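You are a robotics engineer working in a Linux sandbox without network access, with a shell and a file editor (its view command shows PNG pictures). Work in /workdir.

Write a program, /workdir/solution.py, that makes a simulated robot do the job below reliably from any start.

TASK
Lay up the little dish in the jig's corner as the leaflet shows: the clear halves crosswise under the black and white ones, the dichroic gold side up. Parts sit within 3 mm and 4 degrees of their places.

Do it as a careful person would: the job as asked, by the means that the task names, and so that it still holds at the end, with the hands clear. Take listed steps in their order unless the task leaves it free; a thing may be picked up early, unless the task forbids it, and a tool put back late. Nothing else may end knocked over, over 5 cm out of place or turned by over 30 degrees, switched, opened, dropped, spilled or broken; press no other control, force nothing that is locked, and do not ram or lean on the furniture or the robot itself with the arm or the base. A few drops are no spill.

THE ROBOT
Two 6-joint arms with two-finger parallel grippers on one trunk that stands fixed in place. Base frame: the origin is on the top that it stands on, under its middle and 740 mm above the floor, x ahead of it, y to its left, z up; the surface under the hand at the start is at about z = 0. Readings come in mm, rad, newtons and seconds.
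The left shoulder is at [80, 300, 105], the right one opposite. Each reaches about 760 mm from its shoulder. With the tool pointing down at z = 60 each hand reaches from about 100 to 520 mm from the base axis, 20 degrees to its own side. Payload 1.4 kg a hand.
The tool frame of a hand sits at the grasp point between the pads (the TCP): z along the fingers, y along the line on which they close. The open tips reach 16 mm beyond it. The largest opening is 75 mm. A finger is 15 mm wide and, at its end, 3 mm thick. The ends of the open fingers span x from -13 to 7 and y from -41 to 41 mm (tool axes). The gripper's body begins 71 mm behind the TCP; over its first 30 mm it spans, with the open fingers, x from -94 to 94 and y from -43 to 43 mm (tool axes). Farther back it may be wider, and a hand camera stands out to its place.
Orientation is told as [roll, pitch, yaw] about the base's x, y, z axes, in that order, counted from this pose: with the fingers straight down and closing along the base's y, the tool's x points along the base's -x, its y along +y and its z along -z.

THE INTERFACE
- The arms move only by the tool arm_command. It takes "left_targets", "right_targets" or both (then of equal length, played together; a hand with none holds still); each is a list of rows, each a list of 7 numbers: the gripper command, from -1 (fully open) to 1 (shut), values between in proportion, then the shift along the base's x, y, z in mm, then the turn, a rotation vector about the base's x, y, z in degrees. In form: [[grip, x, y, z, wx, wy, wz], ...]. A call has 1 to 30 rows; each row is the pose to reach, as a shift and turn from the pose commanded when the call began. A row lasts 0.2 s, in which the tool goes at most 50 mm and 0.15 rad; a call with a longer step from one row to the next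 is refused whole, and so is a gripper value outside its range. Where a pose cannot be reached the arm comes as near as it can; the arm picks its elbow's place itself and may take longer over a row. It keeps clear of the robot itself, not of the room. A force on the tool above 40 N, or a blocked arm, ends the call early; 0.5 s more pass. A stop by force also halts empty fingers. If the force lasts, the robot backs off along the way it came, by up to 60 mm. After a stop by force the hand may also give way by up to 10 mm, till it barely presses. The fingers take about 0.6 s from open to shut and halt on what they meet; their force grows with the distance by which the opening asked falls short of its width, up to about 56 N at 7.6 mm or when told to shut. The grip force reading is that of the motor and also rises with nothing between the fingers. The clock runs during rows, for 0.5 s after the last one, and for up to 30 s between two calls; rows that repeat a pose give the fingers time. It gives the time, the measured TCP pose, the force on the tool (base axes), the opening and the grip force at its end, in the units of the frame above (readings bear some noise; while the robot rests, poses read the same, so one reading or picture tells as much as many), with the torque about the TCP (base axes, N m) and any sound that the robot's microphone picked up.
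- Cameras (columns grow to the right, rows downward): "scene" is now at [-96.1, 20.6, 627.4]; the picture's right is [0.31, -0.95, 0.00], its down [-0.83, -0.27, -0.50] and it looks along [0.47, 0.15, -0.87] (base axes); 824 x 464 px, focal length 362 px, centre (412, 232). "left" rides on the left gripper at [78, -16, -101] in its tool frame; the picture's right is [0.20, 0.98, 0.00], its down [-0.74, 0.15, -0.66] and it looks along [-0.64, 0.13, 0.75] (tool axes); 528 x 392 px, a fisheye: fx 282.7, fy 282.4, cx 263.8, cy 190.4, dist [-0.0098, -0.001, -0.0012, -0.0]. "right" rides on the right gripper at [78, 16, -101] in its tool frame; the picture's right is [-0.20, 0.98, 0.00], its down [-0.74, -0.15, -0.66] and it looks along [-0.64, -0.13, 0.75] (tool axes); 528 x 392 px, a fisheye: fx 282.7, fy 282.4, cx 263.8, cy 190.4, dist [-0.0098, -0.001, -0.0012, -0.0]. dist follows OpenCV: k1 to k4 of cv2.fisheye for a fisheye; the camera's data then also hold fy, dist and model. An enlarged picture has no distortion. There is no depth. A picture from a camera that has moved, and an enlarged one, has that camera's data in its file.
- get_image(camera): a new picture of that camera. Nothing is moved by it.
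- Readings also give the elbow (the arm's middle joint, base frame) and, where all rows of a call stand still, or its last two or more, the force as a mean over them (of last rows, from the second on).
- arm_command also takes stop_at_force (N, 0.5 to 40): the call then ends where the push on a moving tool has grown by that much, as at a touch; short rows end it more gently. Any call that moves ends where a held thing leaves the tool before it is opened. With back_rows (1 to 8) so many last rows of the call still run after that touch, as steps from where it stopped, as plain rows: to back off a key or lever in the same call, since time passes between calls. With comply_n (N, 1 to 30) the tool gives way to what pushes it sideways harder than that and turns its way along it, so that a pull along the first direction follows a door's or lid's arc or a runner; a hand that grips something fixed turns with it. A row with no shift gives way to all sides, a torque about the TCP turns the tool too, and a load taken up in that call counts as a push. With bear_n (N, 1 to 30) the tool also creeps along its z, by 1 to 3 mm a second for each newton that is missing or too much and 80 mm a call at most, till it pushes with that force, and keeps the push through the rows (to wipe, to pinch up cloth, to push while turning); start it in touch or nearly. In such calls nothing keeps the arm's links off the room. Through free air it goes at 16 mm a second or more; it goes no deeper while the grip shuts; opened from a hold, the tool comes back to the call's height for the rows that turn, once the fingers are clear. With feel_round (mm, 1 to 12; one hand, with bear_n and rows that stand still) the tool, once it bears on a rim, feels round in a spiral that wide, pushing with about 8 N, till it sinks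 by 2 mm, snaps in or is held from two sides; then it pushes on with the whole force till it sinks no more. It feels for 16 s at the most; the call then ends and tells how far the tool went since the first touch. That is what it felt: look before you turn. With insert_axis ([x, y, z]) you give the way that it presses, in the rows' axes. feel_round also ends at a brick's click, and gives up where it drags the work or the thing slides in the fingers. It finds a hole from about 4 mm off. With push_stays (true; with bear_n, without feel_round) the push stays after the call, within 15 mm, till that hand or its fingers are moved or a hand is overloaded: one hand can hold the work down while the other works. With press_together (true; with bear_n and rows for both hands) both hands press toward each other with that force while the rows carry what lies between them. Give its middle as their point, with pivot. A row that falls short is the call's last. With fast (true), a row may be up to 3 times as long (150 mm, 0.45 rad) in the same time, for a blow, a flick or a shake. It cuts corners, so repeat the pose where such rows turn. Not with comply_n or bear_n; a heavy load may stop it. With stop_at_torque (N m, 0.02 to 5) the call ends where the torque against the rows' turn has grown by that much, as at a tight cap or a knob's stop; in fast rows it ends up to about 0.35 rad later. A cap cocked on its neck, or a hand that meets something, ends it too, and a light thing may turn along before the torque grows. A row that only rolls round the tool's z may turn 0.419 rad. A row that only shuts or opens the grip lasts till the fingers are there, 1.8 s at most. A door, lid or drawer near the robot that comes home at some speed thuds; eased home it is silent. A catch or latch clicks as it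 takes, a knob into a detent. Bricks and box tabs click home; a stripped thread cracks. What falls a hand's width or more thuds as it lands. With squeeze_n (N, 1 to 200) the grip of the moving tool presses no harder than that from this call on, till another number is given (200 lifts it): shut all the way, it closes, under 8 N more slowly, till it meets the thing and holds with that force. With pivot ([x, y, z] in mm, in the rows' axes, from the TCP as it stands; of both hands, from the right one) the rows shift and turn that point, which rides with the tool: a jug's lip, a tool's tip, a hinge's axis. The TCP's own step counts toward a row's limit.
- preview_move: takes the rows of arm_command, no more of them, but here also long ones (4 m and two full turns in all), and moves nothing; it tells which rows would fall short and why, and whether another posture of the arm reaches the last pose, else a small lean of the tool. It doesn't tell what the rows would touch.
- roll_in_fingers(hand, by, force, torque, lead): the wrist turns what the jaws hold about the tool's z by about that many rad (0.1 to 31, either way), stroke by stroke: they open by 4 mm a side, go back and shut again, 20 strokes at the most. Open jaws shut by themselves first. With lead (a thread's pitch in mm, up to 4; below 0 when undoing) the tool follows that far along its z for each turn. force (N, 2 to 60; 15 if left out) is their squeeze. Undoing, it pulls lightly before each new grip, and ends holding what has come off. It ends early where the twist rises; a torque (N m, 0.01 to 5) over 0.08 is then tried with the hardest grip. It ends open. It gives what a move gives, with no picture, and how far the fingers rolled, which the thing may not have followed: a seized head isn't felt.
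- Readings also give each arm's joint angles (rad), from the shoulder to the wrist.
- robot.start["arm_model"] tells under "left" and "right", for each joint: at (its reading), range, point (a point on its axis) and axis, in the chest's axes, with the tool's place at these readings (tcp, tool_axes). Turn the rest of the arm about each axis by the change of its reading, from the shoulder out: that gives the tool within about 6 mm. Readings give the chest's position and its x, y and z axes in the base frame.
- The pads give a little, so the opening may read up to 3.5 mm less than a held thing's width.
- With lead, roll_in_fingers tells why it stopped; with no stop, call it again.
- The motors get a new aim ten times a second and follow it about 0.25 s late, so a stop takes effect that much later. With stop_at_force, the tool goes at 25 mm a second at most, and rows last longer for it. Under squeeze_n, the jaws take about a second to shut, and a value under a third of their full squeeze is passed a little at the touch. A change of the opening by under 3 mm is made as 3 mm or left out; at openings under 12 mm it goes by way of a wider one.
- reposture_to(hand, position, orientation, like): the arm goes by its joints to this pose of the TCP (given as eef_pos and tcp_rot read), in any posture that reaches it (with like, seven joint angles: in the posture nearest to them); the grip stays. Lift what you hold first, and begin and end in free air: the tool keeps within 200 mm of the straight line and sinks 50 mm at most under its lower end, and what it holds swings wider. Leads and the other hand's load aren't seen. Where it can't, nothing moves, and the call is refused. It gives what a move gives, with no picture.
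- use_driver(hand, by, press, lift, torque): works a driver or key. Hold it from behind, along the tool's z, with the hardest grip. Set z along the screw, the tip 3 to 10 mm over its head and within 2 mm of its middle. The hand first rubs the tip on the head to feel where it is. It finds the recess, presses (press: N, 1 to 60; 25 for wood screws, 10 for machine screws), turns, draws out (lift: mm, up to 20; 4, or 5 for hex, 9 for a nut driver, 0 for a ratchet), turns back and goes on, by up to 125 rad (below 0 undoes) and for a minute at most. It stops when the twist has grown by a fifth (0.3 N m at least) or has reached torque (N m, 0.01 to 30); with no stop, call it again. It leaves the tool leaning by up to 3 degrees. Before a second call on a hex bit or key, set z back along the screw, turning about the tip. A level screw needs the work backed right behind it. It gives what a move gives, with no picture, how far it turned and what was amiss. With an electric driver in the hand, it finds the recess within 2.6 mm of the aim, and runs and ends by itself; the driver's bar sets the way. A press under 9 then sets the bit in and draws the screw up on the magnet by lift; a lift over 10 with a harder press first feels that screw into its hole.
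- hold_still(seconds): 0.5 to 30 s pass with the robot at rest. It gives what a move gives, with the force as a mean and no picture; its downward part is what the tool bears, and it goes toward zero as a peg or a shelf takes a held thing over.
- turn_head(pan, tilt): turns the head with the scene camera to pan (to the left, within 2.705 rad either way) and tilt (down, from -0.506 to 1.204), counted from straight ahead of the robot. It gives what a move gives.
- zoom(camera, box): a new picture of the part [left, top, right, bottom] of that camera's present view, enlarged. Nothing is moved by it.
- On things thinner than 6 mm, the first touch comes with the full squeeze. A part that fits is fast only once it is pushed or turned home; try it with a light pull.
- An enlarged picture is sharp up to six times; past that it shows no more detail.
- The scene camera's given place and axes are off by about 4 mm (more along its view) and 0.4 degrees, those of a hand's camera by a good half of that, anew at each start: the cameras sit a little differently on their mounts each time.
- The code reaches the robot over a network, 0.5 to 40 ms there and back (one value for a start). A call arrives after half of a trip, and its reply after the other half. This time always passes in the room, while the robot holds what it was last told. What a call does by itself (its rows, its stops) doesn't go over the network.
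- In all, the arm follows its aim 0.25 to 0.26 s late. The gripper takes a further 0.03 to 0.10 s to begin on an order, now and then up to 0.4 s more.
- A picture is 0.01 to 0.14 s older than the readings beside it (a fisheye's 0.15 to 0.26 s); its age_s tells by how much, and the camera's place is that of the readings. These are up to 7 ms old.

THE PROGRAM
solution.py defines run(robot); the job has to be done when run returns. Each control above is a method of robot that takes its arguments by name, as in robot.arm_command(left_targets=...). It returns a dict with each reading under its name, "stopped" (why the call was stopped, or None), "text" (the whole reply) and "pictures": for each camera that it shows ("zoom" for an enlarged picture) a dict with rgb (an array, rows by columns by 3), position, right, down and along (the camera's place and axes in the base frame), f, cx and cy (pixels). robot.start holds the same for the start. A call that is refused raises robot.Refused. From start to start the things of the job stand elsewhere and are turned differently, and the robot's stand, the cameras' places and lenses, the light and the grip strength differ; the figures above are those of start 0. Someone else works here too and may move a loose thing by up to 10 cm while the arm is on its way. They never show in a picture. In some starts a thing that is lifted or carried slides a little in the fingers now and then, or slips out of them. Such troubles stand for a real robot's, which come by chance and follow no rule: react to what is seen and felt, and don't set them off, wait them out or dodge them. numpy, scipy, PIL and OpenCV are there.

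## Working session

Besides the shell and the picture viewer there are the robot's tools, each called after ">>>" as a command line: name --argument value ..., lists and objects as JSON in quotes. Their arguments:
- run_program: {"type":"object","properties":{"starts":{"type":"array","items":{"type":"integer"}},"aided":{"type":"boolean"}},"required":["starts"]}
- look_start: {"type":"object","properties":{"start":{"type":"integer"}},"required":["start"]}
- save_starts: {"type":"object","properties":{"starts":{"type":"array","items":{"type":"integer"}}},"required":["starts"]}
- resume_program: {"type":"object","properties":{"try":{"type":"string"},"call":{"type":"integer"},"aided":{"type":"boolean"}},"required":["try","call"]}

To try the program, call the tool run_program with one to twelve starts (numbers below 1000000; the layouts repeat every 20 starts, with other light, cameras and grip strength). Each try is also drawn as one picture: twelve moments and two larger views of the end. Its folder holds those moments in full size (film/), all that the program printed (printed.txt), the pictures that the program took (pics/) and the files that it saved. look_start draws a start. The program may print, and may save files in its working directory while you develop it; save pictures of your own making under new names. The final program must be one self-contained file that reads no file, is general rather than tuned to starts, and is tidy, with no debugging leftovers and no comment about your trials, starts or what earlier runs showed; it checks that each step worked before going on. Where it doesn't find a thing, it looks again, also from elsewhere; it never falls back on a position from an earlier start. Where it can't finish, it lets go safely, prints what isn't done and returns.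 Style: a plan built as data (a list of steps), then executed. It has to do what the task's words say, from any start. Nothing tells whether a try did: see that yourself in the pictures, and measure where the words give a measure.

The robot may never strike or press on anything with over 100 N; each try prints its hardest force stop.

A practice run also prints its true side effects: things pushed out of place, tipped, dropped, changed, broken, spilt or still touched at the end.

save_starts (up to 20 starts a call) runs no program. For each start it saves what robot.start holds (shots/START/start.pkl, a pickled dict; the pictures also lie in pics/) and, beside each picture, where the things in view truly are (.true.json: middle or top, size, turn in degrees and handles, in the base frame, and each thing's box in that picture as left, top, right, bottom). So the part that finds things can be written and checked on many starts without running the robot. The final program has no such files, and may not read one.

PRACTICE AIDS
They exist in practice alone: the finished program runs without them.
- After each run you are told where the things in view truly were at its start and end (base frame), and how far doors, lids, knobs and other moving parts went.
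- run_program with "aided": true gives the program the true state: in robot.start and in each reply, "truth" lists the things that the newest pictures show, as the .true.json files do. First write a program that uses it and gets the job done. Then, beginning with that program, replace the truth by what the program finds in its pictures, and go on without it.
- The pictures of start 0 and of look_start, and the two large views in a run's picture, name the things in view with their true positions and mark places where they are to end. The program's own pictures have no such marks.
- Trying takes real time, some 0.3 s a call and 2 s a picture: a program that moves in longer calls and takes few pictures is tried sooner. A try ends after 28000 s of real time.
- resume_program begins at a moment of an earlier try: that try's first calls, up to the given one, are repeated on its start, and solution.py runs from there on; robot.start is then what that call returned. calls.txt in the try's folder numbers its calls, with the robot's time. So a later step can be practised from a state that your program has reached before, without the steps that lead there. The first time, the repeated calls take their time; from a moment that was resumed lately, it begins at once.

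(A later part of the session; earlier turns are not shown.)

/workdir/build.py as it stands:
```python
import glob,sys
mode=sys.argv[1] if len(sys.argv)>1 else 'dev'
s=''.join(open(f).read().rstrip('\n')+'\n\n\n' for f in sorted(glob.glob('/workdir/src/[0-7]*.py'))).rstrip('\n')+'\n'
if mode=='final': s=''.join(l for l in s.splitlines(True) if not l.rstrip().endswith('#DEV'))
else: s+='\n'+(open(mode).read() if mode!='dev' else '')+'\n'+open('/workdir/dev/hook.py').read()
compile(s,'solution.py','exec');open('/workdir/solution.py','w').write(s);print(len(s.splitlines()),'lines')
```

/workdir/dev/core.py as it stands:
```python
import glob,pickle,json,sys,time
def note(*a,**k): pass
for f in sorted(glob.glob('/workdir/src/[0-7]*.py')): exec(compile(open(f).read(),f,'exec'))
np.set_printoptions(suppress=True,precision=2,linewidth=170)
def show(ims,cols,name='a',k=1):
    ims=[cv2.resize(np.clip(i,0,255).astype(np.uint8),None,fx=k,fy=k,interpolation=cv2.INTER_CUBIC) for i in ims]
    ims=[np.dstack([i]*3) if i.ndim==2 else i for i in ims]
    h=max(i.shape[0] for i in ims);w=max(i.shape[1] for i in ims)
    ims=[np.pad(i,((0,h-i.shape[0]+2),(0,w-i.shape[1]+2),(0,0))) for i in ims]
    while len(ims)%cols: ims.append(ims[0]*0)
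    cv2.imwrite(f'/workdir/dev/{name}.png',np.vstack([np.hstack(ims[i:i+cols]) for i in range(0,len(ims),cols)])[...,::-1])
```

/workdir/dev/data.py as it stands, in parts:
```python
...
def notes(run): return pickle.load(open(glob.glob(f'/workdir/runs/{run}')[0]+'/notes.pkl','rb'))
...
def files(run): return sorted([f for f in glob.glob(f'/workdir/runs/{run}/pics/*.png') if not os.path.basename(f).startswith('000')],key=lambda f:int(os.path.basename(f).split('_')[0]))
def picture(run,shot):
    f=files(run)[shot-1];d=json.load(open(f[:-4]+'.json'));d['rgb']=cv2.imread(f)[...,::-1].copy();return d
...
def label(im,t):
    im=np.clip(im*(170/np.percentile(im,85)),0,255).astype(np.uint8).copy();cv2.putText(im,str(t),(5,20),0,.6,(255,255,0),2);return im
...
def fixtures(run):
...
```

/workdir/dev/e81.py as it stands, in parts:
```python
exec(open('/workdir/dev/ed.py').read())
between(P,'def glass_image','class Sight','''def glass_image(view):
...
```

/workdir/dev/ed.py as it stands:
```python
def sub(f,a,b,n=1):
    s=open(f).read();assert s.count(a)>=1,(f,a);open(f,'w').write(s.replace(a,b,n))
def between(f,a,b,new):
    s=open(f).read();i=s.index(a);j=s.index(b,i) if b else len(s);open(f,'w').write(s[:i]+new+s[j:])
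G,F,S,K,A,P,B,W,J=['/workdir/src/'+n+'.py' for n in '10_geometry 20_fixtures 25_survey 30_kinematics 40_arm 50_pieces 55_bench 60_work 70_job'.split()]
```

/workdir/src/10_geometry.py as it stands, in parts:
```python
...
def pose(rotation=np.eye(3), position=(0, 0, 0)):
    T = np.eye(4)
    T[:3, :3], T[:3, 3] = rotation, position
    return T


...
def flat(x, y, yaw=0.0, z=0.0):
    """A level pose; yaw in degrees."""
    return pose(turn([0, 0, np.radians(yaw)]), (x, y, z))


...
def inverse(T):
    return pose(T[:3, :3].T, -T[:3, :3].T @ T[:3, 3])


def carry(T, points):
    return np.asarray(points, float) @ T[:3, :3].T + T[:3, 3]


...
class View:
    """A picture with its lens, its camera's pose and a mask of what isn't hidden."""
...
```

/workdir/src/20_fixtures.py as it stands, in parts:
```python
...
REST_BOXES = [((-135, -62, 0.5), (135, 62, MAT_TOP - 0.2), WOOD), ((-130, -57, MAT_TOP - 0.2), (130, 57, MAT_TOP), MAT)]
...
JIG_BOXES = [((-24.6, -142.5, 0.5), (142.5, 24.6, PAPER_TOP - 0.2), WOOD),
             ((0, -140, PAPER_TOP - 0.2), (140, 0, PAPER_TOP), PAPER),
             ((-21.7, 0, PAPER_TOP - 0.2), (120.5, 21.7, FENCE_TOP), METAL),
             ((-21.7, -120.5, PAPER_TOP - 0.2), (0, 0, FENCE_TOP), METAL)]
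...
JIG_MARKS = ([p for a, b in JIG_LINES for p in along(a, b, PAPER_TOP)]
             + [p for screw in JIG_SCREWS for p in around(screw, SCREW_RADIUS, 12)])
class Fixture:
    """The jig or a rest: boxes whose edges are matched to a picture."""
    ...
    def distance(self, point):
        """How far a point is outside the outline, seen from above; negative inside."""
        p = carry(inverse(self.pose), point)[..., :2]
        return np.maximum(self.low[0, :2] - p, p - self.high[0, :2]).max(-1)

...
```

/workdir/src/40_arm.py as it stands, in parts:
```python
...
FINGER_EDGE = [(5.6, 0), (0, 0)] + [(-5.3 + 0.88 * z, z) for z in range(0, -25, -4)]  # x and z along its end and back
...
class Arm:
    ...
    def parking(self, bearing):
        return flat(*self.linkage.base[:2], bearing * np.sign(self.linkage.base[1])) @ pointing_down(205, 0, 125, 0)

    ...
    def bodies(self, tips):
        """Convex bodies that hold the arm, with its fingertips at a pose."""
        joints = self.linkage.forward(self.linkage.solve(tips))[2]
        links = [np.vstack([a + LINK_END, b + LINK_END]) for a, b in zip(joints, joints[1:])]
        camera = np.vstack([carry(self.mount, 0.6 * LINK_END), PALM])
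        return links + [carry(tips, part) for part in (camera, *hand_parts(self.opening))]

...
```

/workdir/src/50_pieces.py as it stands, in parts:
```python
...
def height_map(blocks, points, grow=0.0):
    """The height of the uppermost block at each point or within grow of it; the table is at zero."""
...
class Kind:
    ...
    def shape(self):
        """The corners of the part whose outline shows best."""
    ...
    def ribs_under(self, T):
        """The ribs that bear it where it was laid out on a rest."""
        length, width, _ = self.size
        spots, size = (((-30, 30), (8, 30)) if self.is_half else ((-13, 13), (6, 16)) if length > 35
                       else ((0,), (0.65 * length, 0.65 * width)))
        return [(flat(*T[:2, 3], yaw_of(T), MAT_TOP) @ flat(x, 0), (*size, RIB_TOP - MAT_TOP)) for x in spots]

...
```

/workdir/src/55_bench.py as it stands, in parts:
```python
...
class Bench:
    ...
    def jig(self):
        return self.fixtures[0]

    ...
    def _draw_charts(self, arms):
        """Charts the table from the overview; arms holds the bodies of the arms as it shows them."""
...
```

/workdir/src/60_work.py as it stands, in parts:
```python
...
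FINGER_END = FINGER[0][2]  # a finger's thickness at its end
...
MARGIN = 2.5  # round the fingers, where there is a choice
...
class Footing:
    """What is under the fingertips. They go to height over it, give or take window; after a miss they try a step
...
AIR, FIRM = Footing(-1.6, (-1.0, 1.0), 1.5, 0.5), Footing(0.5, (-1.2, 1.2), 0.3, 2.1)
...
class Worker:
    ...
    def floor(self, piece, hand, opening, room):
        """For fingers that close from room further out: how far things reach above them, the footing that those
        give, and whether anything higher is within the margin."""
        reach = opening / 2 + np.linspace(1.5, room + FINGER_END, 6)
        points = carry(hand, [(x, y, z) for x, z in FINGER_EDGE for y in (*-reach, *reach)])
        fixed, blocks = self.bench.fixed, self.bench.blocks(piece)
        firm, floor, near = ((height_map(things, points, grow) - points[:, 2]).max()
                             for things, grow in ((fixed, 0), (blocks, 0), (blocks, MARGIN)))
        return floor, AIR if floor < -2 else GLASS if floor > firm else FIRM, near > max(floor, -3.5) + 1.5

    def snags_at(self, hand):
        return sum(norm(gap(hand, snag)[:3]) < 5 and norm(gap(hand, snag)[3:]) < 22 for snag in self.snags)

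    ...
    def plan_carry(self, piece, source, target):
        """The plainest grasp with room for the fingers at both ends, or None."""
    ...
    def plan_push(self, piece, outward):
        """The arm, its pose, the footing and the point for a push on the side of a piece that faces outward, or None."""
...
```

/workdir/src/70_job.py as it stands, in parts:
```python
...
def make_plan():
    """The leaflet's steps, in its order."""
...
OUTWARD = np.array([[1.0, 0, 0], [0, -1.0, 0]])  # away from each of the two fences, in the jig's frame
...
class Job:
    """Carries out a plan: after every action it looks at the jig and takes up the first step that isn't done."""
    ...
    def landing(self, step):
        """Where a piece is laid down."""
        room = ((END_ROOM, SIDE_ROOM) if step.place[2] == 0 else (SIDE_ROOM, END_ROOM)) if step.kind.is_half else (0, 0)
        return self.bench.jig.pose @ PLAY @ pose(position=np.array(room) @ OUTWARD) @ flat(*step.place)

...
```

```bash
cd /workdir; cat dev/t71.py; cat dev/t73.py
```

```text
exec(open('/workdir/dev/data.py').read())
st=pickle.load(open(sorted(glob.glob('/workdir/shots/*/start.pkl'))[0],'rb'))
class R: start=st
LOG=[]
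def note(tag,**k):
    if tag=='grasp': LOG.append(k)
done=set()
for p in sorted(glob.glob('/workdir/runs/0[23][0678]_*'))[::-1]:
    run=os.path.basename(p);lay=int(run.split('start')[1])%20
    if int(run[:3])<26 or lay in done or not os.path.exists(p+'/notes.pkl'): continue
    done.add(lay);stock=[k for t,k in notes(run) if t=='stock'][0];out=[]
    for spare in (0.13,0):
        job=Job(R,make_plan());b=job.bench
        for a in b.arms: a.linkage.limits[-1]+=np.array([1,-1])*(spare-ROLL_SPARE)
        b.fixtures=[Fixture('jig',JIG_BOXES,stock['fixtures'][0],JIG_MARKS)]+[Fixture('rest',REST_BOXES,T) for T in stock['fixtures'][1:]]
        for pc,(n,T) in zip(b.pieces,stock['pieces']): pc.pose=T
        for rest in b.fixtures[1:]:
            rest.ribs=[(inverse(rest.pose)@w,s) for pc in b.pieces if rest.distance(pc.pose[:3,3])<0 for w,s in pc.kind.ribs_under(pc.pose)]
        b.chart=np.zeros((131,401),np.float32).T.copy();res=[]
        for s in job.plan:
            g=job.worker.plan_carry(s.piece,s.piece.pose,job.landing(s));k=LOG[-1] if g else None
            res.append(f"{k['side'][0]}{k['lean']}r{k['risk']}" +('n' if k['gap']<4 else '')+(f"s{k['shift']}" if k['shift'] else '')+('q' if k['angle'] else '') if g else 'via')
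            s.piece.pose=job.landing(s)
            if s.kind.is_half:
                if not all(job.worker.plan_push(s.piece,b.jig.pose[:3,:3]@o) for o in OUTWARD): res[-1]+='!PUSH'
            s.piece.pose=b.jig.pose@flat(*s.place)
        out.append(res)
    print(lay,' '.join(a if a==c else f'[{c}->{a}]' for a,c in zip(*out)))
exec(open('/workdir/dev/data.py').read())
st=pickle.load(open(sorted(glob.glob('/workdir/shots/*/start.pkl'))[0],'rb'))
class R: start=st
done=set();ims=[]
for p in sorted(glob.glob('/workdir/runs/0[23][0378]_*'))[::-1]:
    run=os.path.basename(p);lay=int(run.split('start')[1])%20
    if int(run[:3])<26 or lay in done or not os.path.exists(p+'/notes.pkl'): continue
    done.add(lay);N=notes(run);stock=[k for t,k in N if t=='stock'][0]
    b=Bench(R,[]);b.fixtures=[Fixture('jig',JIG_BOXES,stock['fixtures'][0],JIG_MARKS)]+[Fixture('rest',REST_BOXES,T) for T in stock['fixtures'][1:]]
    sh=next(i for i,f in enumerate(files(run)) if 'scene' in f)+1;b.overview=View(picture(run,sh))
    b._draw_charts([x for a in b.arms for x in a.bodies(a.parking(20))])
    rgb,seen=b.overview.top_view(b.overview.rgb,TABLE_MIDDLE,TABLE_HALF,CHART_GRAIN);rgb=label(rgb*seen[...,None],'').astype(float)
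    rgb[b.leeway<60]=.7*rgb[b.leeway<60]+[70,70,0];rgb[b.leeway==0]=.5*rgb[b.leeway==0]+[120,0,0]
    im=np.clip(rgb,0,255).astype(np.uint8).transpose(1,0,2)[::-1,::-1].copy();cv2.putText(im,str(lay),(5,20),0,.6,(255,255,255),2);ims.append(im)
    J=b.jig.pose;print(lay,read_chart(b.leeway,carry(J,[(25,-14,0),(75,-25,0),(140,-25,0),(25,-140,0),(75,-140,0)])).round().tolist(),end='; ')
show(ims,4)
```

```bash
cd /workdir; cat > dev/t79.py <<'E'
exec(open('/workdir/dev/data.py').read())
st=pickle.load(open(sorted(glob.glob('/workdir/shots/*/start.pkl'))[0],'rb'))
class R: start=st
LOG=[]
def note(tag,**k):
    if tag=='grasp': LOG.append(k)
done=set()
for p in sorted(glob.glob('/workdir/runs/0[23][03678]_*'))[::-1]:
    run=os.path.basename(p);lay=int(run.split('start')[1])%20
    if int(run[:3])<26 or int(run[:3])==36 or lay in done or not os.path.exists(p+'/notes.pkl'): continue
    stock=[k for t,k in notes(run) if t=='stock'][0]
    if any(T is None for n,T in stock['pieces']): continue
    done.add(lay)
    job=Job(R,make_plan());b=job.bench
    b.fixtures=[Fixture('jig',JIG_BOXES,stock['fixtures'][0],JIG_MARKS)]+[Fixture('rest',REST_BOXES,T) for T in stock['fixtures'][1:]]
    for pc,(n,T) in zip(b.pieces,stock['pieces']): pc.pose=T
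    for rest in b.fixtures[1:]:
        rest.ribs=[(inverse(rest.pose)@w,s) for pc in b.pieces if rest.distance(pc.pose[:3,3])<0 for w,s in pc.kind.ribs_under(pc.pose)]
    sh=next(i for i,f in enumerate(files(run)) if 'scene' in f)+1;b.overview=View(picture(run,sh))
    b._draw_charts([x for a in b.arms for x in a.bodies(a.parking(20))]);res=[]
    for s in job.plan:
        g=job.worker.plan_carry(s.piece,s.piece.pose,job.landing(s));k=LOG[-1] if g else None
        res.append(f"{k['side'][0]}{k['lean']}" +(f"R{k['risk']}" if k['risk'] else '')+('n' if k['gap']<4 else '')+(f"s{k['shift']}" if k['shift'] else '')+('q' if k['angle'] else '')+{-1.6:'',.5:'F',1.3:'G'}[k['foot']] if g else 'via')
        s.piece.pose=job.landing(s)
        if s.kind.is_half:
            pl=[job.worker.plan_push(s.piece,b.jig.pose[:3,:3]@o) for o in OUTWARD]
            res[-1]+='/'+''.join('!' if not q else {-1.6:'a',.5:'f',1.3:'g'}[q[2].height] for q in pl)
        s.piece.pose=b.jig.pose@flat(*s.place)
    print(lay,' '.join(res))
E
python3 dev/t79.py | sort -n > dev/plans_a.txt; cat > dev/e82.py <<'E'
exec(open('/workdir/dev/ed.py').read())
between(W,'        reach = opening / 2 + np.linspace(1.5, room + FINGER_END, 6)','    def snags_at','''        reach = opening / 2 + np.linspace(1.5, room + FINGER_END, 6)
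        swept = np.array([(x, y, z) for x, z in FINGER_EDGE for y in (*-reach, *reach)])
        points, blocks = carry(hand, swept), self.bench.blocks(piece)
        firm, floor, near = (height_map(things, points, grow) - points[:, 2]
                             for things, grow in ((self.bench.fixed, 0), (blocks, 0), (blocks, MARGIN)))
        firm, floor = firm[np.abs(swept[:, 1]) > opening / 2 + room].max(), floor.max()  # only the open fingers touch down
        return floor, AIR if floor < -2 else LOOSE if floor > firm + 0.5 else FIRM, near.max() > max(floor, -3.5) + 1.5

''')
s=open(W).read().replace('GLASS','LOOSE');open(W,'w').write(s)
sub(W,'''LOOSE = Footing(1.3, (-0.5, 0.5), 0.3, 2.1)  # fingers that rub on loose glass drag it along''','''LOOSE = Footing(1.3, (-0.5, 0.5), 0.3, 2.1)  # not to be touched: loose glass, which fingers drag along, or a mere ledge''')
E
python3 dev/e82.py; python3 dev/t79.py | sort -n > dev/plans_b.txt; cat dev/plans_a.txt; diff dev/plans_a.txt dev/plans_b.txt; grep -n "LOOSE\|GLASS" src/*.py | cut -c1-170
```

```text
0 l0/ff l0/ff l0/ga l0/aa l0 l0 l8 l0 via l-16
1 l0/ff l0/ff l0/ga r0/aa r16 r8 r16 r8 r0 r0
2 l0/ff l0/ff l0/ga r0/aa r8 r0 r0 r0 r0 r0
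3 l0/ff l0/ff l0/ga l0/aa l0 l0 l0 l0 l-8 l0
4 l0/ff l0/ff l0/ga l0/aa l0 l0 l16 l16 r-8 r0
5 l0/ff l0/ff l0/ga r0/aa r8 r0 r0 r0R2 r0 r-8
6 l0/ff l0/ff l0/ga r0/aa r8 r0 r8 r0 r0 r0
7 r0/ff r0/ff r0/ga r0/aa r0 r0 r0 r0 r0 r0
8 l0/ff l0/ff l0/ga r0/aa r16 r8 r16 r8 r0 r0
9 l0/ff l0/ff l0/ga r0/aa r16 r8 r16 r8 r0 r0
10 l0/ff l0/ff l0/ga l0/aa l0 l0 l8 l0 via l0
11 l0/ff l0/ff l0/ga l0/aa l0 l0 l16 l0 via l-16
12 l0/ff l0/ff l0/ga r0/aa r8 r0 r0 r0 r0 r0
13 r0/ff r0/ff r0/ga r0/aa r0 r0 r0 r0 r0 r0
14 l0/ff l0/ff l0/ga r0/aa r8 r0 r8 r0 r0 r0
15 l0/ff l0/ff l0/ga r0/aa r8 r0 r0 r0R2 r0 r-16
16 r0/ff r0/ff r0/ga r0/aa r0 r0 r0 r0 r0 r0
17 l0/ff l0/ff l0/ga l0/aa l16 l8 l-16q l-8 r-16 r-8
18 l0/ff l0/ff l0/ga r0/aa r16 r8 r16 r8 r0 r0
19 l0/ff l0/ff l0/ga l0/aa l0 l0 l16 l16 r-16 r-8
src/60_work.py:26:LOOSE = Footing(1.3, (-0.5, 0.5), 0.3, 2.1)  # not to be touched: loose glass, which fingers drag along, or a mere ledge
src/60_work.py:84:        return floor, AIR if floor < -2 else LOOSE if floor > firm + 0.5 else FIRM, near.max() > max(floor, -3.5) + 1.5
src/60_work.py:117:                if floor < 1 and (footing, gap_) != (LOOSE, WIDE_GAP) and tight + self.snags_at(hand) <= risk:
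src/60_work.py:364:                height, roll = (1.6, -2.0) if footing == LOOSE else (1.0, 0.0)  # the idle finger stays off the glass
src/60_work.py:385:        self.steer(arm, lambda: hand, 1.5, footing.window if footing == LOOSE else (-1.0, 0.8))
```

```bash
cd /workdir; python3 build.py final; grep -n "note(\|PEEK\|#DEV" solution.py | head; awk 'length>140{print FILENAME": "FNR": "length}' solution.py; cp solution.py final_038.py; rm -rf src_bak_038; cp -r src src_bak_038
```

```text
1967 lines
```

>>> run_program --starts '[462,463,464,468,470,471,474,476,477,494,506,520]'

```text
start 462: the program ran to its end; ended at 738 s after 492 calls; force stops 0; side effects: none; picture: runs/038_start462/film.png
truly, at the start (base frame, mm): clear glass half middle [275.0, 374.0, 21.0], turned -62.0 degrees; clear glass half middle [318.0, 295.0, 21.0], turned -62.0 degrees; black glass half middle [360.0, 215.0, 21.0], turned -62.0 degrees; white glass half middle [225.0, -157.0, 21.0], turned -84.0 degrees; broad dichroic bar middle [263.0, -235.0, 21.0], turned -84.0 degrees; slim dichroic bar middle [204.0, -242.0, 21.0], turned -84.0 degrees; dichroic oblong middle [271.0, -305.0, 21.0], turned -84.0 degrees; little dichroic square middle [211.0, -311.0, 21.0], turned -84.0 degrees; turquoise frit pebble middle [277.0, -360.0, 23.0], turned -84.0 degrees; turquoise frit pebble middle [217.0, -367.0, 23.0], turned -84.0 degrees; ribbed sheet rest middle [318.0, 295.0, 10.0], turned -62.0 degrees; ribbed offcut rest middle [235.0, -256.0, 10.0], turned -84.0 degrees; sealed aqua frit jar middle [630.0, -420.0, 48.0], turned -102.0 degrees; lay-up leaflet middle [561.0, 3.0, 133.0], turned -90.0 degrees; sealed ivory frit jar middle [660.0, -520.0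, 48.0], turned -82.0 degrees
truly, at the end (base frame, mm): clear glass half middle [315.0, 0.0, 14.0], turned 180.0 degrees; clear glass half middle [365.0, 0.0, 14.0], turned 180.0 degrees; black glass half middle [340.0, 25.0, 17.0], turned -90.0 degrees; white glass half middle [340.0, -25.0, 17.0], turned -90.0 degrees; broad dichroic bar middle [376.0, 25.0, 20.0], turned 90.0 degrees; slim dichroic bar middle [302.0, 26.0, 20.0], turned -90.0 degrees; dichroic oblong middle [349.0, 26.0, 20.0], turned -90.0 degrees; little dichroic square middle [321.0, 24.0, 20.0], turned -180.0 degrees; turquoise frit pebble middle [366.0, -24.0, 22.0], turned -22.0 degrees; turquoise frit pebble middle [315.0, -25.0, 22.0], turned -84.0 degrees; ribbed sheet rest middle [318.0, 295.0, 10.0], turned -62.0 degrees; ribbed offcut rest middle [235.0, -256.0, 10.0], turned -84.0 degrees; sealed aqua frit jar middle [630.0, -420.0, 48.0], turned -102.0 degrees; sealed ivory frit jar middle [660.0, -520.0, 48.0], turned -82.0 degrees
Starting over with this step: the clear half slipped out of the fingers.
The dish is laid up.

start 463: the program ran to its end; ended at 678 s after 467 calls; force stops 0; side effects: none; picture: runs/038_start463/film.png
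truly, at the start (base frame, mm): clear glass half middle [299.0, 592.0, 21.0], turned -78.0 degrees; clear glass half middle [318.0, 505.0, 21.0], turned -78.0 degrees; black glass half middle [338.0, 417.0, 21.0], turned -78.0 degrees; white glass half middle [176.0, 61.0, 21.0], turned -64.0 degrees; broad dichroic bar middle [239.0, 0.0, 21.0], turned -64.0 degrees; slim dichroic bar middle [185.0, -26.0, 21.0], turned -64.0 degrees; dichroic oblong middle [269.0, -63.0, 21.0], turned -64.0 degrees; little dichroic square middle [215.0, -89.0, 21.0], turned -64.0 degrees; turquoise frit pebble middle [293.0, -114.0, 23.0], turned -64.0 degrees; turquoise frit pebble middle [239.0, -140.0, 23.0], turned -64.0 degrees; lay-up leaflet middle [590.0, 283.0, 133.0], turned -80.0 degrees; ribbed sheet rest middle [318.0, 505.0, 10.0], turned -78.0 degrees; sealed aqua frit jar middle [630.0, -220.0, 48.0], turned -102.0 degrees; sealed ivory frit jar middle [660.0, -320.0, 48.0], turned -82.0 degrees; ribbed offcut rest middle [220.0, -29.0, 10.0], turned -64.0 degrees
truly, at the end (base frame, mm): clear glass half middle [315.0, 200.0, 14.0], turned 180.0 degrees; clear glass half middle [365.0, 200.0, 14.0], turned 0.0 degrees; black glass half middle [340.0, 225.0, 17.0], turned -90.0 degrees; white glass half middle [340.0, 175.0, 17.0], turned 90.0 degrees; broad dichroic bar middle [377.0, 226.0, 20.0], turned -90.0 degrees; slim dichroic bar middle [302.0, 226.0, 20.0], turned -90.0 degrees; dichroic oblong middle [349.0, 225.0, 20.0], turned -90.0 degrees; little dichroic square middle [322.0, 225.0, 20.0], turned 180.0 degrees; turquoise frit pebble middle [365.0, 175.0, 22.0], turned 115.0 degrees; turquoise frit pebble middle [316.0, 175.0, 22.0], turned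 -65.0 degrees; ribbed sheet rest middle [318.0, 505.0, 10.0], turned -78.0 degrees; lay-up leaflet middle [590.0, 283.0, 133.0], turned -80.0 degrees; ribbed offcut rest middle [220.0, -29.0, 10.0], turned -64.0 degrees; sealed aqua frit jar middle [630.0, -220.0, 48.0], turned -102.0 degrees; sealed ivory frit jar middle [660.0, -320.0, 48.0], turned -82.0 degrees
The dish is laid up.

start 464: the program ran to its end; ended at 700 s after 496 calls; force stops 0; side effects: none; picture: runs/038_start464/film.png
truly, at the start (base frame, mm): clear glass half middle [286.0, 474.0, 21.0], turned -99.0 degrees; clear glass half middle [272.0, 385.0, 21.0], turned -99.0 degrees; black glass half middle [258.0, 296.0, 21.0], turned -99.0 degrees; white glass half middle [170.0, -8.0, 21.0], turned -66.0 degrees; broad dichroic bar middle [231.0, -71.0, 21.0], turned -66.0 degrees; slim dichroic bar middle [177.0, -96.0, 21.0], turned -66.0 degrees; dichroic oblong middle [260.0, -135.0, 21.0], turned -66.0 degrees; little dichroic square middle [206.0, -159.0, 21.0], turned -66.0 degrees; turquoise frit pebble middle [283.0, -186.0, 23.0], turned -66.0 degrees; turquoise frit pebble middle [229.0, -210.0, 23.0], turned -66.0 degrees; lay-up leaflet middle [547.0, 196.0, 133.0], turned -76.0 degrees; ribbed sheet rest middle [272.0, 385.0, 10.0], turned -99.0 degrees; sealed aqua frit jar middle [630.0, -320.0, 48.0], turned -102.0 degrees; ribbed offcut rest middle [211.0, -100.0, 10.0], turned -66.0 degrees; sealed ivory frit jar middle [660.0, -420.0, 48.0], turned -82.0 degrees
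truly, at the end (base frame, mm): clear glass half middle [315.0, 100.0, 14.0], turned -180.0 degrees; clear glass half middle [365.0, 100.0, 14.0], turned -180.0 degrees; black glass half middle [340.0, 125.0, 17.0], turned -90.0 degrees; white glass half middle [340.0, 75.0, 17.0], turned 90.0 degrees; broad dichroic bar middle [376.0, 125.0, 20.0], turned -90.0 degrees; slim dichroic bar middle [301.0, 125.0, 20.0], turned -90.0 degrees; dichroic oblong middle [349.0, 125.0, 20.0], turned -91.0 degrees; little dichroic square middle [322.0, 123.0, 20.0], turned -90.0 degrees; turquoise frit pebble middle [365.0, 76.0, 22.0], turned 112.0 degrees; turquoise frit pebble middle [314.0, 76.0, 22.0], turned -10.0 degrees; ribbed sheet rest middle [272.0, 385.0, 10.0], turned -99.0 degrees; ribbed offcut rest middle [211.0, -100.0, 10.0], turned -66.0 degrees; lay-up leaflet middle [547.0, 196.0, 133.0], turned -76.0 degrees; sealed aqua frit jar middle [630.0, -320.0, 48.0], turned -102.0 degrees; sealed ivory frit jar middle [660.0, -420.0, 48.0], turned -82.0 degrees
The dish is laid up.

start 468: the program ran to its end; ended at 645 s after 457 calls; force stops 0; side effects: none; picture: runs/038_start468/film.png
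truly, at the start (base frame, mm): clear glass half middle [391.0, 379.0, 21.0], turned -89.0 degrees; clear glass half middle [393.0, 289.0, 21.0], turned -89.0 degrees; black glass half middle [394.0, 199.0, 21.0], turned -89.0 degrees; white glass half middle [332.0, -159.0, 21.0], turned -74.0 degrees; broad dichroic bar middle [384.0, -229.0, 21.0], turned -74.0 degrees; slim dichroic bar middle [326.0, -246.0, 21.0], turned -74.0 degrees; dichroic oblong middle [403.0, -296.0, 21.0], turned -74.0 degrees; little dichroic square middle [346.0, -313.0, 21.0], turned -74.0 degrees; turquoise frit pebble middle [419.0, -350.0, 23.0], turned -74.0 degrees; turquoise frit pebble middle [361.0, -367.0, 23.0], turned -74.0 degrees; ribbed sheet rest middle [393.0, 289.0, 10.0], turned -89.0 degrees; ribbed offcut rest middle [360.0, -255.0, 10.0], turned -74.0 degrees; lay-up leaflet middle [597.0, 154.0, 133.0], turned -97.0 degrees; sealed aqua frit jar middle [630.0, -370.0, 48.0], turned -102.0 degrees; sealed ivory frit jar middle [660.0, -470.0, 48.0], turned -82.0 degrees
truly, at the end (base frame, mm): clear glass half middle [315.0, 50.0, 14.0], turned 180.0 degrees; clear glass half middle [365.0, 50.0, 14.0], turned 180.0 degrees; black glass half middle [340.0, 75.0, 17.0], turned -90.0 degrees; white glass half middle [340.0, 25.0, 17.0], turned -90.0 degrees; broad dichroic bar middle [376.0, 75.0, 20.0], turned 90.0 degrees; slim dichroic bar middle [302.0, 75.0, 20.0], turned 89.0 degrees; dichroic oblong middle [349.0, 76.0, 20.0], turned -91.0 degrees; little dichroic square middle [320.0, 75.0, 20.0], turned -180.0 degrees; turquoise frit pebble middle [365.0, 25.0, 22.0], turned -15.0 degrees; turquoise frit pebble middle [315.0, 25.0, 22.0], turned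 -44.0 degrees; ribbed offcut rest middle [360.0, -255.0, 10.0], turned -74.0 degrees; ribbed sheet rest middle [393.0, 289.0, 10.0], turned -89.0 degrees; sealed aqua frit jar middle [630.0, -370.0, 48.0], turned -102.0 degrees; lay-up leaflet middle [597.0, 154.0, 133.0], turned -97.0 degrees; sealed ivory frit jar middle [660.0, -470.0, 48.0], turned -82.0 degrees
The dish is laid up.

start 470: the program ran to its end; ended at 725 s after 497 calls; force stops 0; side effects: none; picture: runs/038_start470/film.png
truly, at the start (base frame, mm): clear glass half middle [380.0, 537.0, 21.0], turned -93.0 degrees; clear glass half middle [375.0, 447.0, 21.0], turned -93.0 degrees; black glass half middle [371.0, 357.0, 21.0], turned -93.0 degrees; white glass half middle [230.0, 1.0, 21.0], turned -115.0 degrees; broad dichroic bar middle [223.0, -86.0, 21.0], turned -115.0 degrees; slim dichroic bar middle [169.0, -61.0, 21.0], turned -115.0 degrees; dichroic oblong middle [194.0, -150.0, 21.0], turned -115.0 degrees; little dichroic square middle [139.0, -125.0, 21.0], turned -115.0 degrees; turquoise frit pebble middle [170.0, -201.0, 23.0], turned -115.0 degrees; turquoise frit pebble middle [116.0, -176.0, 23.0], turned -115.0 degrees; ribbed sheet rest middle [375.0, 447.0, 10.0], turned -93.0 degrees; lay-up leaflet middle [587.0, 210.0, 133.0], turned -87.0 degrees; sealed aqua frit jar middle [630.0, -220.0, 48.0], turned -102.0 degrees; sealed ivory frit jar middle [660.0, -320.0, 48.0], turned -82.0 degrees; ribbed offcut rest middle [188.0, -90.0, 10.0], turned -115.0 degrees
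truly, at the end (base frame, mm): clear glass half middle [315.0, 200.0, 14.0], turned -180.0 degrees; clear glass half middle [365.0, 200.0, 14.0], turned 0.0 degrees; black glass half middle [340.0, 225.0, 17.0], turned -90.0 degrees; white glass half middle [340.0, 175.0, 17.0], turned -90.0 degrees; broad dichroic bar middle [376.0, 226.0, 20.0], turned -90.0 degrees; slim dichroic bar middle [302.0, 224.0, 20.0], turned -90.0 degrees; dichroic oblong middle [349.0, 227.0, 20.0], turned -90.0 degrees; little dichroic square middle [323.0, 224.0, 20.0], turned -180.0 degrees; turquoise frit pebble middle [365.0, 173.0, 22.0], turned -25.0 degrees; turquoise frit pebble middle [315.0, 174.0, 22.0], turned -84.0 degrees; ribbed sheet rest middle [375.0, 447.0, 10.0], turned -93.0 degrees; ribbed offcut rest middle [188.0, -90.0, 10.0], turned -115.0 degrees; lay-up leaflet middle [587.0, 210.0, 133.0], turned -87.0 degrees; sealed aqua frit jar middle [630.0, -220.0, 48.0], turned -102.0 degrees; sealed ivory frit jar middle [660.0, -320.0, 48.0], turned -82.0 degrees
The dish is laid up.

start 471: the program ran to its end; ended at 767 s after 485 calls; force stops 0; side effects: none; picture: runs/038_start471/film.png
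truly, at the start (base frame, mm): clear glass half middle [243.0, 546.0, 21.0], turned -93.0 degrees; clear glass half middle [239.0, 456.0, 21.0], turned -93.0 degrees; black glass half middle [235.0, 366.0, 21.0], turned -93.0 degrees; white glass half middle [280.0, 21.0, 21.0], turned -92.0 degrees; broad dichroic bar middle [307.0, -62.0, 21.0], turned -92.0 degrees; slim dichroic bar middle [247.0, -60.0, 21.0], turned -92.0 degrees; dichroic oblong middle [305.0, -132.0, 21.0], turned -92.0 degrees; little dichroic square middle [245.0, -130.0, 21.0], turned -92.0 degrees; turquoise frit pebble middle [303.0, -188.0, 23.0], turned -92.0 degrees; turquoise frit pebble middle [243.0, -186.0, 23.0], turned -92.0 degrees; lay-up leaflet middle [598.0, 165.0, 133.0], turned -88.0 degrees; ribbed sheet rest middle [239.0, 456.0, 10.0], turned -93.0 degrees; sealed aqua frit jar middle [630.0, -220.0, 48.0], turned -102.0 degrees; sealed ivory frit jar middle [660.0, -320.0, 48.0], turned -82.0 degrees; ribbed offcut rest middle [277.0, -79.0, 10.0], turned -92.0 degrees
truly, at the end (base frame, mm): clear glass half middle [315.0, 200.0, 14.0], turned 180.0 degrees; clear glass half middle [365.0, 200.0, 14.0], turned 180.0 degrees; black glass half middle [340.0, 225.0, 17.0], turned -90.0 degrees; white glass half middle [340.0, 175.0, 17.0], turned -90.0 degrees; broad dichroic bar middle [376.0, 225.0, 20.0], turned -90.0 degrees; slim dichroic bar middle [303.0, 225.0, 20.0], turned -90.0 degrees; dichroic oblong middle [349.0, 224.0, 20.0], turned -90.0 degrees; little dichroic square middle [322.0, 223.0, 20.0], turned 0.0 degrees; turquoise frit pebble middle [365.0, 174.0, 22.0], turned -63.0 degrees; turquoise frit pebble middle [315.0, 174.0, 22.0],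 turned 146.0 degrees; ribbed sheet rest middle [239.0, 456.0, 10.0], turned -93.0 degrees; ribbed offcut rest middle [277.0, -79.0, 10.0], turned -92.0 degrees; lay-up leaflet middle [598.0, 165.0, 133.0], turned -88.0 degrees; sealed aqua frit jar middle [630.0, -220.0, 48.0], turned -102.0 degrees; sealed ivory frit jar middle [660.0, -320.0, 48.0], turned -82.0 degrees
Starting over with this step: the clear half slipped out of the fingers.
Starting over with this step: the black half slipped out of the fingers.
Starting over with this step: the black half slipped out of the fingers.
The dish is laid up.

start 474: the program ran to its end; ended at 695 s after 497 calls; force stops 0; side effects: none; picture: runs/038_start474/film.png
truly, at the start (base frame, mm): clear glass half middle [312.0, 382.0, 21.0], turned -117.0 degrees; clear glass half middle [271.0, 302.0, 21.0], turned -117.0 degrees; black glass half middle [230.0, 222.0, 21.0], turned -117.0 degrees; white glass half middle [195.0, -191.0, 21.0], turned -62.0 degrees; broad dichroic bar middle [260.0, -249.0, 21.0], turned -62.0 degrees; slim dichroic bar middle [207.0, -278.0, 21.0], turned -62.0 degrees; dichroic oblong middle [292.0, -311.0, 21.0], turned -62.0 degrees; little dichroic square middle [239.0, -339.0, 21.0], turned -62.0 degrees; turquoise frit pebble middle [319.0, -361.0, 23.0], turned -62.0 degrees; turquoise frit pebble middle [266.0, -389.0, 23.0], turned -62.0 degrees; ribbed sheet rest middle [271.0, 302.0, 10.0], turned -117.0 degrees; ribbed offcut rest middle [242.0, -279.0, 10.0], turned -62.0 degrees; lay-up leaflet middle [521.0, 130.0, 133.0], turned -87.0 degrees; sealed aqua frit jar middle [580.0, -370.0, 48.0], turned -102.0 degrees; sealed ivory frit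 jar middle [610.0, -470.0, 48.0], turned -82.0 degrees
truly, at the end (base frame, mm): clear glass half middle [265.0, 50.0, 14.0], turned 180.0 degrees; clear glass half middle [315.0, 50.0, 14.0], turned -180.0 degrees; black glass half middle [290.0, 75.0, 17.0], turned -90.0 degrees; white glass half middle [290.0, 25.0, 17.0], turned -90.0 degrees; broad dichroic bar middle [326.0, 75.0, 20.0], turned 90.0 degrees; slim dichroic bar middle [253.0, 75.0, 20.0], turned 90.0 degrees; dichroic oblong middle [300.0, 75.0, 20.0], turned 90.0 degrees; little dichroic square middle [272.0, 75.0, 20.0], turned -90.0 degrees; turquoise frit pebble middle [315.0, 26.0, 22.0], turned -2.0 degrees; turquoise frit pebble middle [265.0, 26.0, 22.0], turned -92.0 degrees; ribbed sheet rest middle [271.0, 302.0, 10.0], turned -117.0 degrees; ribbed offcut rest middle [241.0, -279.0, 10.0], turned -62.0 degrees; sealed aqua frit jar middle [580.0, -370.0, 48.0], turned -102.0 degrees; lay-up leaflet middle [521.0, 130.0, 133.0], turned -87.0 degrees; sealed ivory frit jar middle [610.0, -470.0, 48.0], turned -82.0 degrees
Starting over with this step: the clear half slipped out of the fingers.
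The dish is laid up.

start 476: the program ran to its end; ended at 668 s after 475 calls; force stops 0; side effects: none; picture: runs/038_start476/film.png
truly, at the start (base frame, mm): clear glass half middle [206.0, 100.0, 21.0], turned -103.0 degrees; clear glass half middle [186.0, 12.0, 21.0], turned -103.0 degrees; black glass half middle [166.0, -76.0, 21.0], turned -103.0 degrees; white glass half middle [284.0, -408.0, 21.0], turned -81.0 degrees; broad dichroic bar middle [327.0, -484.0, 21.0], turned -81.0 degrees; slim dichroic bar middle [268.0, -494.0, 21.0], turned -81.0 degrees; dichroic oblong middle [339.0, -553.0, 21.0], turned -81.0 degrees; turquoise frit pebble middle [348.0, -608.0, 23.0], turned -81.0 degrees; turquoise frit pebble middle [288.0, -618.0, 23.0], turned -81.0 degrees; ribbed offcut rest middle [301.0, -507.0, 10.0], turned -81.0 degrees; ribbed sheet rest middle [186.0, 12.0, 10.0], turned -103.0 degrees; sealed aqua frit jar middle [630.0, -620.0, 48.0], turned -102.0 degrees
truly, at the end (base frame, mm): clear glass half middle [315.0, -200.0, 14.0], turned 0.0 degrees; clear glass half middle [365.0, -200.0, 14.0], turned 0.0 degrees; black glass half middle [340.0, -175.0, 17.0], turned 90.0 degrees; white glass half middle [340.0, -226.0, 17.0], turned -90.0 degrees; broad dichroic bar middle [375.0, -175.0, 20.0], turned -90.0 degrees; slim dichroic bar middle [302.0, -174.0, 20.0], turned 90.0 degrees; dichroic oblong middle [350.0, -175.0, 20.0], turned -90.0 degrees; little dichroic square middle [322.0, -175.0, 20.0], turned -90.0 degrees; turquoise frit pebble middle [364.0, -225.0, 22.0], turned -19.0 degrees; turquoise frit pebble middle [316.0, -224.0, 22.0], turned -74.0 degrees; ribbed offcut rest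 middle [301.0, -507.0, 10.0], turned -81.0 degrees; lay-up leaflet middle [548.0, -334.0, 133.0], turned -106.0 degrees; ribbed sheet rest middle [186.0, 12.0, 10.0], turned -103.0 degrees
Starting over with this step: the white half slipped out of the fingers.
Starting over with this step: the white half slipped out of the fingers.
The dish is laid up.

start 477: the program ran to its end; ended at 853 s after 572 calls; force stops 0; side effects: none; picture: runs/038_start477/film.png
truly, at the start (base frame, mm): clear glass half middle [347.0, 519.0, 21.0], turned -74.0 degrees; clear glass half middle [372.0, 432.0, 21.0], turned -74.0 degrees; black glass half middle [398.0, 346.0, 21.0], turned -74.0 degrees; white glass half middle [259.0, -43.0, 21.0], turned -99.0 degrees; broad dichroic bar middle [276.0, -128.0, 21.0], turned -99.0 degrees; slim dichroic bar middle [217.0, -119.0, 21.0], turned -99.0 degrees; dichroic oblong middle [266.0, -197.0, 21.0], turned -99.0 degrees; little dichroic square middle [206.0, -188.0, 21.0], turned -99.0 degrees; turquoise frit pebble middle [257.0, -253.0, 23.0], turned -99.0 degrees; turquoise frit pebble middle [198.0, -244.0, 23.0], turned -99.0 degrees; ribbed sheet rest middle [372.0, 432.0, 10.0], turned -74.0 degrees; sealed aqua frit jar middle [630.0, -270.0, 48.0], turned -102.0 degrees; ribbed offcut rest middle [244.0, -141.0, 10.0], turned -99.0 degrees; lay-up leaflet middle [627.0, 180.0, 133.0], turned -83.0 degrees; sealed ivory frit jar middle [660.0, -370.0, 48.0], turned -82.0 degrees
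truly, at the end (base frame, mm): clear glass half middle [315.0, 150.0, 14.0], turned -180.0 degrees; clear glass half middle [365.0, 150.0, 14.0], turned -180.0 degrees; black glass half middle [340.0, 175.0, 17.0], turned -90.0 degrees; white glass half middle [340.0, 125.0, 17.0], turned -90.0 degrees; broad dichroic bar middle [377.0, 175.0, 20.0], turned -90.0 degrees; slim dichroic bar middle [302.0, 175.0, 20.0], turned -90.0 degrees; dichroic oblong middle [348.0, 174.0, 20.0], turned 90.0 degrees; little dichroic square middle [322.0, 175.0, 20.0], turned 90.0 degrees; turquoise frit pebble middle [365.0, 127.0, 22.0], turned 110.0 degrees; turquoise frit pebble middle [316.0, 124.0, 22.0], turned 140.0 degrees; ribbed sheet rest middle [372.0, 432.0, 10.0], turned -74.0 degrees; ribbed offcut rest middle [244.0, -142.0, 10.0], turned -99.0 degrees; sealed aqua frit jar middle [630.0, -270.0, 48.0], turned -102.0 degrees; sealed ivory frit jar middle [660.0, -370.0, 48.0], turned -82.0 degrees; lay-up leaflet middle [627.0, 180.0, 133.0], turned -83.0 degrees
Starting over with this step: the clear half slipped out of the fingers.
Starting over with this step: the oblong slipped out of the fingers.
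Starting over with this step: something is under the fingers.
Starting over with this step: something is under the fingers.
Starting over with this step: something is under the fingers.
The dish is laid up.

start 494: the program ran to its end; ended at 355 s after 247 calls; force stops 0; side effects: none; picture: runs/038_start494/film.png
truly, at the start (base frame, mm): clear glass half middle [312.0, 382.0, 21.0], turned -117.0 degrees; clear glass half middle [271.0, 302.0, 21.0], turned -117.0 degrees; black glass half middle [230.0, 222.0, 21.0], turned -117.0 degrees; white glass half middle [195.0, -191.0, 21.0], turned -62.0 degrees; broad dichroic bar middle [260.0, -249.0, 21.0], turned -62.0 degrees; slim dichroic bar middle [207.0, -278.0, 21.0], turned -62.0 degrees; dichroic oblong middle [292.0, -311.0, 21.0], turned -62.0 degrees; little dichroic square middle [239.0, -339.0, 21.0], turned -62.0 degrees; turquoise frit pebble middle [319.0, -361.0, 23.0], turned -62.0 degrees; turquoise frit pebble middle [266.0, -389.0, 23.0], turned -62.0 degrees; ribbed sheet rest middle [271.0, 302.0, 10.0], turned -117.0 degrees; ribbed offcut rest middle [242.0, -279.0, 10.0], turned -62.0 degrees; lay-up leaflet middle [521.0, 130.0, 133.0], turned -87.0 degrees; sealed aqua frit jar middle [580.0, -370.0, 48.0], turned -102.0 degrees; sealed ivory frit jar middle [610.0, -470.0, 48.0], turned -82.0 degrees
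truly, at the end (base frame, mm): clear glass half middle [265.0, 50.0, 14.0], turned 180.0 degrees; clear glass half middle [315.0, 50.0, 14.0], turned 180.0 degrees; black glass half middle [233.0, 179.0, 15.0], turned -117.0 degrees; white glass half middle [195.0, -191.0, 21.0], turned -62.0 degrees; broad dichroic bar middle [260.0, -249.0, 21.0], turned -62.0 degrees; slim dichroic bar middle [207.0, -278.0, 21.0], turned -62.0 degrees; dichroic oblong middle [292.0, -311.0, 21.0], turned -62.0 degrees; little dichroic square middle [239.0, -339.0, 21.0], turned -62.0 degrees; turquoise frit pebble middle [319.0, -361.0, 23.0], turned -62.0 degrees; turquoise frit pebble middle [266.0, -389.0, 23.0], turned -62.0 degrees; ribbed sheet rest middle [271.0, 302.0, 10.0], turned -117.0 degrees; ribbed offcut rest middle [242.0, -279.0, 10.0], turned -62.0 degrees; sealed aqua frit jar middle [580.0, -370.0, 48.0], turned -102.0 degrees; lay-up leaflet middle [521.0, 130.0, 133.0], turned -87.0 degrees; sealed ivory frit jar middle [610.0, -470.0, 48.0], turned -82.0 degrees
Starting over with this step: the black half slipped out of the fingers.
Starting over with this step: the black half slipped out of the fingers.
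Starting over with this step: the black half has moved.
Starting over with this step: the black half has moved.
Starting over with this step: the black half has moved.
Starting over with this step: the black half has moved.
Stopping: the black half has moved.
Not in place: black half, white half, broad bar, slim bar, oblong, square, pebble, pebble.

start 506: the program ran to its end; ended at 660 s after 455 calls; force stops 0; side effects: none; picture: runs/038_start506/film.png
truly, at the start (base frame, mm): clear glass half middle [237.0, 393.0, 21.0], turned -86.0 degrees; clear glass half middle [243.0, 303.0, 21.0], turned -86.0 degrees; black glass half middle [249.0, 213.0, 21.0], turned -86.0 degrees; white glass half middle [290.0, -153.0, 21.0], turned -71.0 degrees; broad dichroic bar middle [345.0, -221.0, 21.0], turned -71.0 degrees; slim dichroic bar middle [289.0, -241.0, 21.0], turned -71.0 degrees; dichroic oblong middle [368.0, -287.0, 21.0], turned -71.0 degrees; little dichroic square middle [312.0, -307.0, 21.0], turned -71.0 degrees; turquoise frit pebble middle [387.0, -340.0, 23.0], turned -71.0 degrees; turquoise frit pebble middle [330.0, -359.0, 23.0], turned -71.0 degrees; ribbed offcut rest middle [323.0, -248.0, 10.0], turned -71.0 degrees; lay-up leaflet middle [525.0, 164.0, 133.0], turned -86.0 degrees; ribbed sheet rest middle [243.0, 303.0, 10.0], turned -86.0 degrees; sealed aqua frit jar middle [580.0, -370.0, 48.0], turned -102.0 degrees; sealed ivory frit jar middle [610.0, -470.0, 48.0], turned -82.0 degrees
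truly, at the end (base frame, mm): clear glass half middle [265.0, 50.0, 14.0], turned -180.0 degrees; clear glass half middle [315.0, 50.0, 14.0], turned 180.0 degrees; black glass half middle [290.0, 75.0, 17.0], turned -90.0 degrees; white glass half middle [290.0, 25.0, 17.0], turned -90.0 degrees; broad dichroic bar middle [327.0, 76.0, 20.0], turned 90.0 degrees; slim dichroic bar middle [252.0, 76.0, 20.0], turned 89.0 degrees; dichroic oblong middle [299.0, 75.0, 20.0], turned -90.0 degrees; little dichroic square middle [272.0, 75.0, 20.0], turned -180.0 degrees; turquoise frit pebble middle [316.0, 26.0, 22.0], turned -11.0 degrees; turquoise frit pebble middle [266.0, 26.0, 22.0], turned -132.0 degrees; ribbed sheet rest middle [243.0, 303.0, 10.0], turned -86.0 degrees; ribbed offcut rest middle [323.0, -248.0, 10.0], turned -71.0 degrees; sealed aqua frit jar middle [580.0, -370.0, 48.0], turned -102.0 degrees; lay-up leaflet middle [525.0, 164.0, 133.0], turned -86.0 degrees; sealed ivory frit jar middle [610.0, -470.0, 48.0], turned -82.0 degrees
The dish is laid up.

start 520: the program ran to its end; ended at 668 s after 454 calls; force stops 0; side effects: none; picture: runs/038_start520/film.png
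truly, at the start (base frame, mm): clear glass half middle [341.0, 563.0, 21.0], turned -87.0 degrees; clear glass half middle [345.0, 473.0, 21.0], turned -87.0 degrees; black glass half middle [349.0, 383.0, 21.0], turned -87.0 degrees; white glass half middle [175.0, 15.0, 21.0], turned -62.0 degrees; broad dichroic bar middle [240.0, -43.0, 21.0], turned -62.0 degrees; slim dichroic bar middle [187.0, -71.0, 21.0], turned -62.0 degrees; dichroic oblong middle [273.0, -105.0, 21.0], turned -62.0 degrees; little dichroic square middle [220.0, -133.0, 21.0], turned -62.0 degrees; turquoise frit pebble middle [299.0, -155.0, 23.0], turned -62.0 degrees; turquoise frit pebble middle [246.0, -183.0, 23.0], turned -62.0 degrees; ribbed sheet rest middle [345.0, 473.0, 10.0], turned -87.0 degrees; sealed aqua frit jar middle [630.0, -220.0, 48.0], turned -102.0 degrees; lay-up leaflet middle [626.0, 140.0, 133.0], turned -79.0 degrees; sealed ivory frit jar middle [660.0, -320.0, 48.0], turned -82.0 degrees; ribbed offcut rest middle [222.0, -73.0, 10.0], turned -62.0 degrees
truly, at the end (base frame, mm): clear glass half middle [315.0, 200.0, 14.0], turned 180.0 degrees; clear glass half middle [365.0, 200.0, 14.0], turned 180.0 degrees; black glass half middle [340.0, 225.0, 17.0], turned -90.0 degrees; white glass half middle [340.0, 175.0, 17.0], turned 90.0 degrees; broad dichroic bar middle [377.0, 226.0, 20.0], turned -90.0 degrees; slim dichroic bar middle [303.0, 225.0, 20.0], turned -90.0 degrees; dichroic oblong middle [349.0, 226.0, 20.0], turned -90.0 degrees; little dichroic square middle [322.0, 226.0, 20.0], turned -180.0 degrees; turquoise frit pebble middle [364.0, 176.0, 22.0], turned -152.0 degrees; turquoise frit pebble middle [315.0, 174.0, 22.0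], turned -3.0 degrees; ribbed sheet rest middle [345.0, 473.0, 10.0], turned -87.0 degrees; ribbed offcut rest middle [222.0, -73.0, 10.0], turned -62.0 degrees; sealed aqua frit jar middle [630.0, -220.0, 48.0], turned -102.0 degrees; sealed ivory frit jar middle [660.0, -320.0, 48.0], turned -82.0 degrees; lay-up leaflet middle [626.0, 140.0, 133.0], turned -79.0 degrees
Starting over with this step: the hand doesn't come to its place.
The dish is laid up.
```

```bash
cd /workdir; cat > dev/v3.py <<'E'
"""shows pictures by file number: python3 dev/v3.py run n..."""
exec(open('/workdir/dev/data.py').read())
run=sys.argv[1];fs={int(os.path.basename(f).split('_')[0]):f for f in files(run)};ims=[]
for a in sys.argv[2:]:
    im=cv2.imread(fs[int(a)])[...,::-1];k=420/im.shape[1];ims.append(label(cv2.resize(im,None,fx=k,fy=k,interpolation=cv2.INTER_AREA).astype(float),a))
show(ims,3)
E
ls runs/038_start494/pics | grep png | sed 's/.png//' | tail -75 | tr '\n' ' '; echo; grep -n "get_image" runs/038_start494/calls.txt | tail -22 | cut -d: -f2 | tr '\n' ';'
```

```text
081_left 084_left 087_left 095_left 098_left 104_left 106_left 113_zoom 117_left 120_left 122_left 128_left 130_left 132_left 134_left 137_left 139_left 141_left 147_zoom 149_right 152_right 154_right 158_right 160_right 168_right 171_right 173_right 180_zoom 184_left 187_left 189_left 199_scene 200_zoom 201_zoom 202_zoom 203_zoom 204_zoom 207_left 211_left 214_left 223_scene 224_zoom 225_zoom 226_zoom 227_zoom 228_zoom 231_left 235_scene 236_zoom 237_zoom 238_zoom 239_zoom 240_zoom 243_left 246_scene 247_zoom 248_zoom 249_zoom 250_zoom 251_zoom 255_left 258_scene 259_zoom 260_zoom 261_zoom 262_zoom 263_zoom 266_left 269_scene 270_zoom 271_zoom 272_zoom 273_zoom 274_zoom 277_left 
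132 199.4 s get_image;134 200.4 s get_image;141 210.7 s get_image;144 213.6 s get_image;146 214.8 s get_image;156 230.2 s get_image;159 233.4 s get_image;161 234.7 s get_image;170 247.8 s get_image;178 259.3 s get_image;181 263.2 s get_image;184 265.4 s get_image;192 279.1 s get_image;200 289.9 s get_image;203 294.7 s get_image;211 305.2 s get_image;214 309.9 s get_image;223 321.6 s get_image;226 326.1 s get_image;234 336.3 s get_image;237 340.9 s get_image;245 350.8 s get_image;
```

```bash
cd /workdir; python3 dev/v3.py 038_start494 203 207 214 227 231 243 255 266 277
```

```text
(no output)
```

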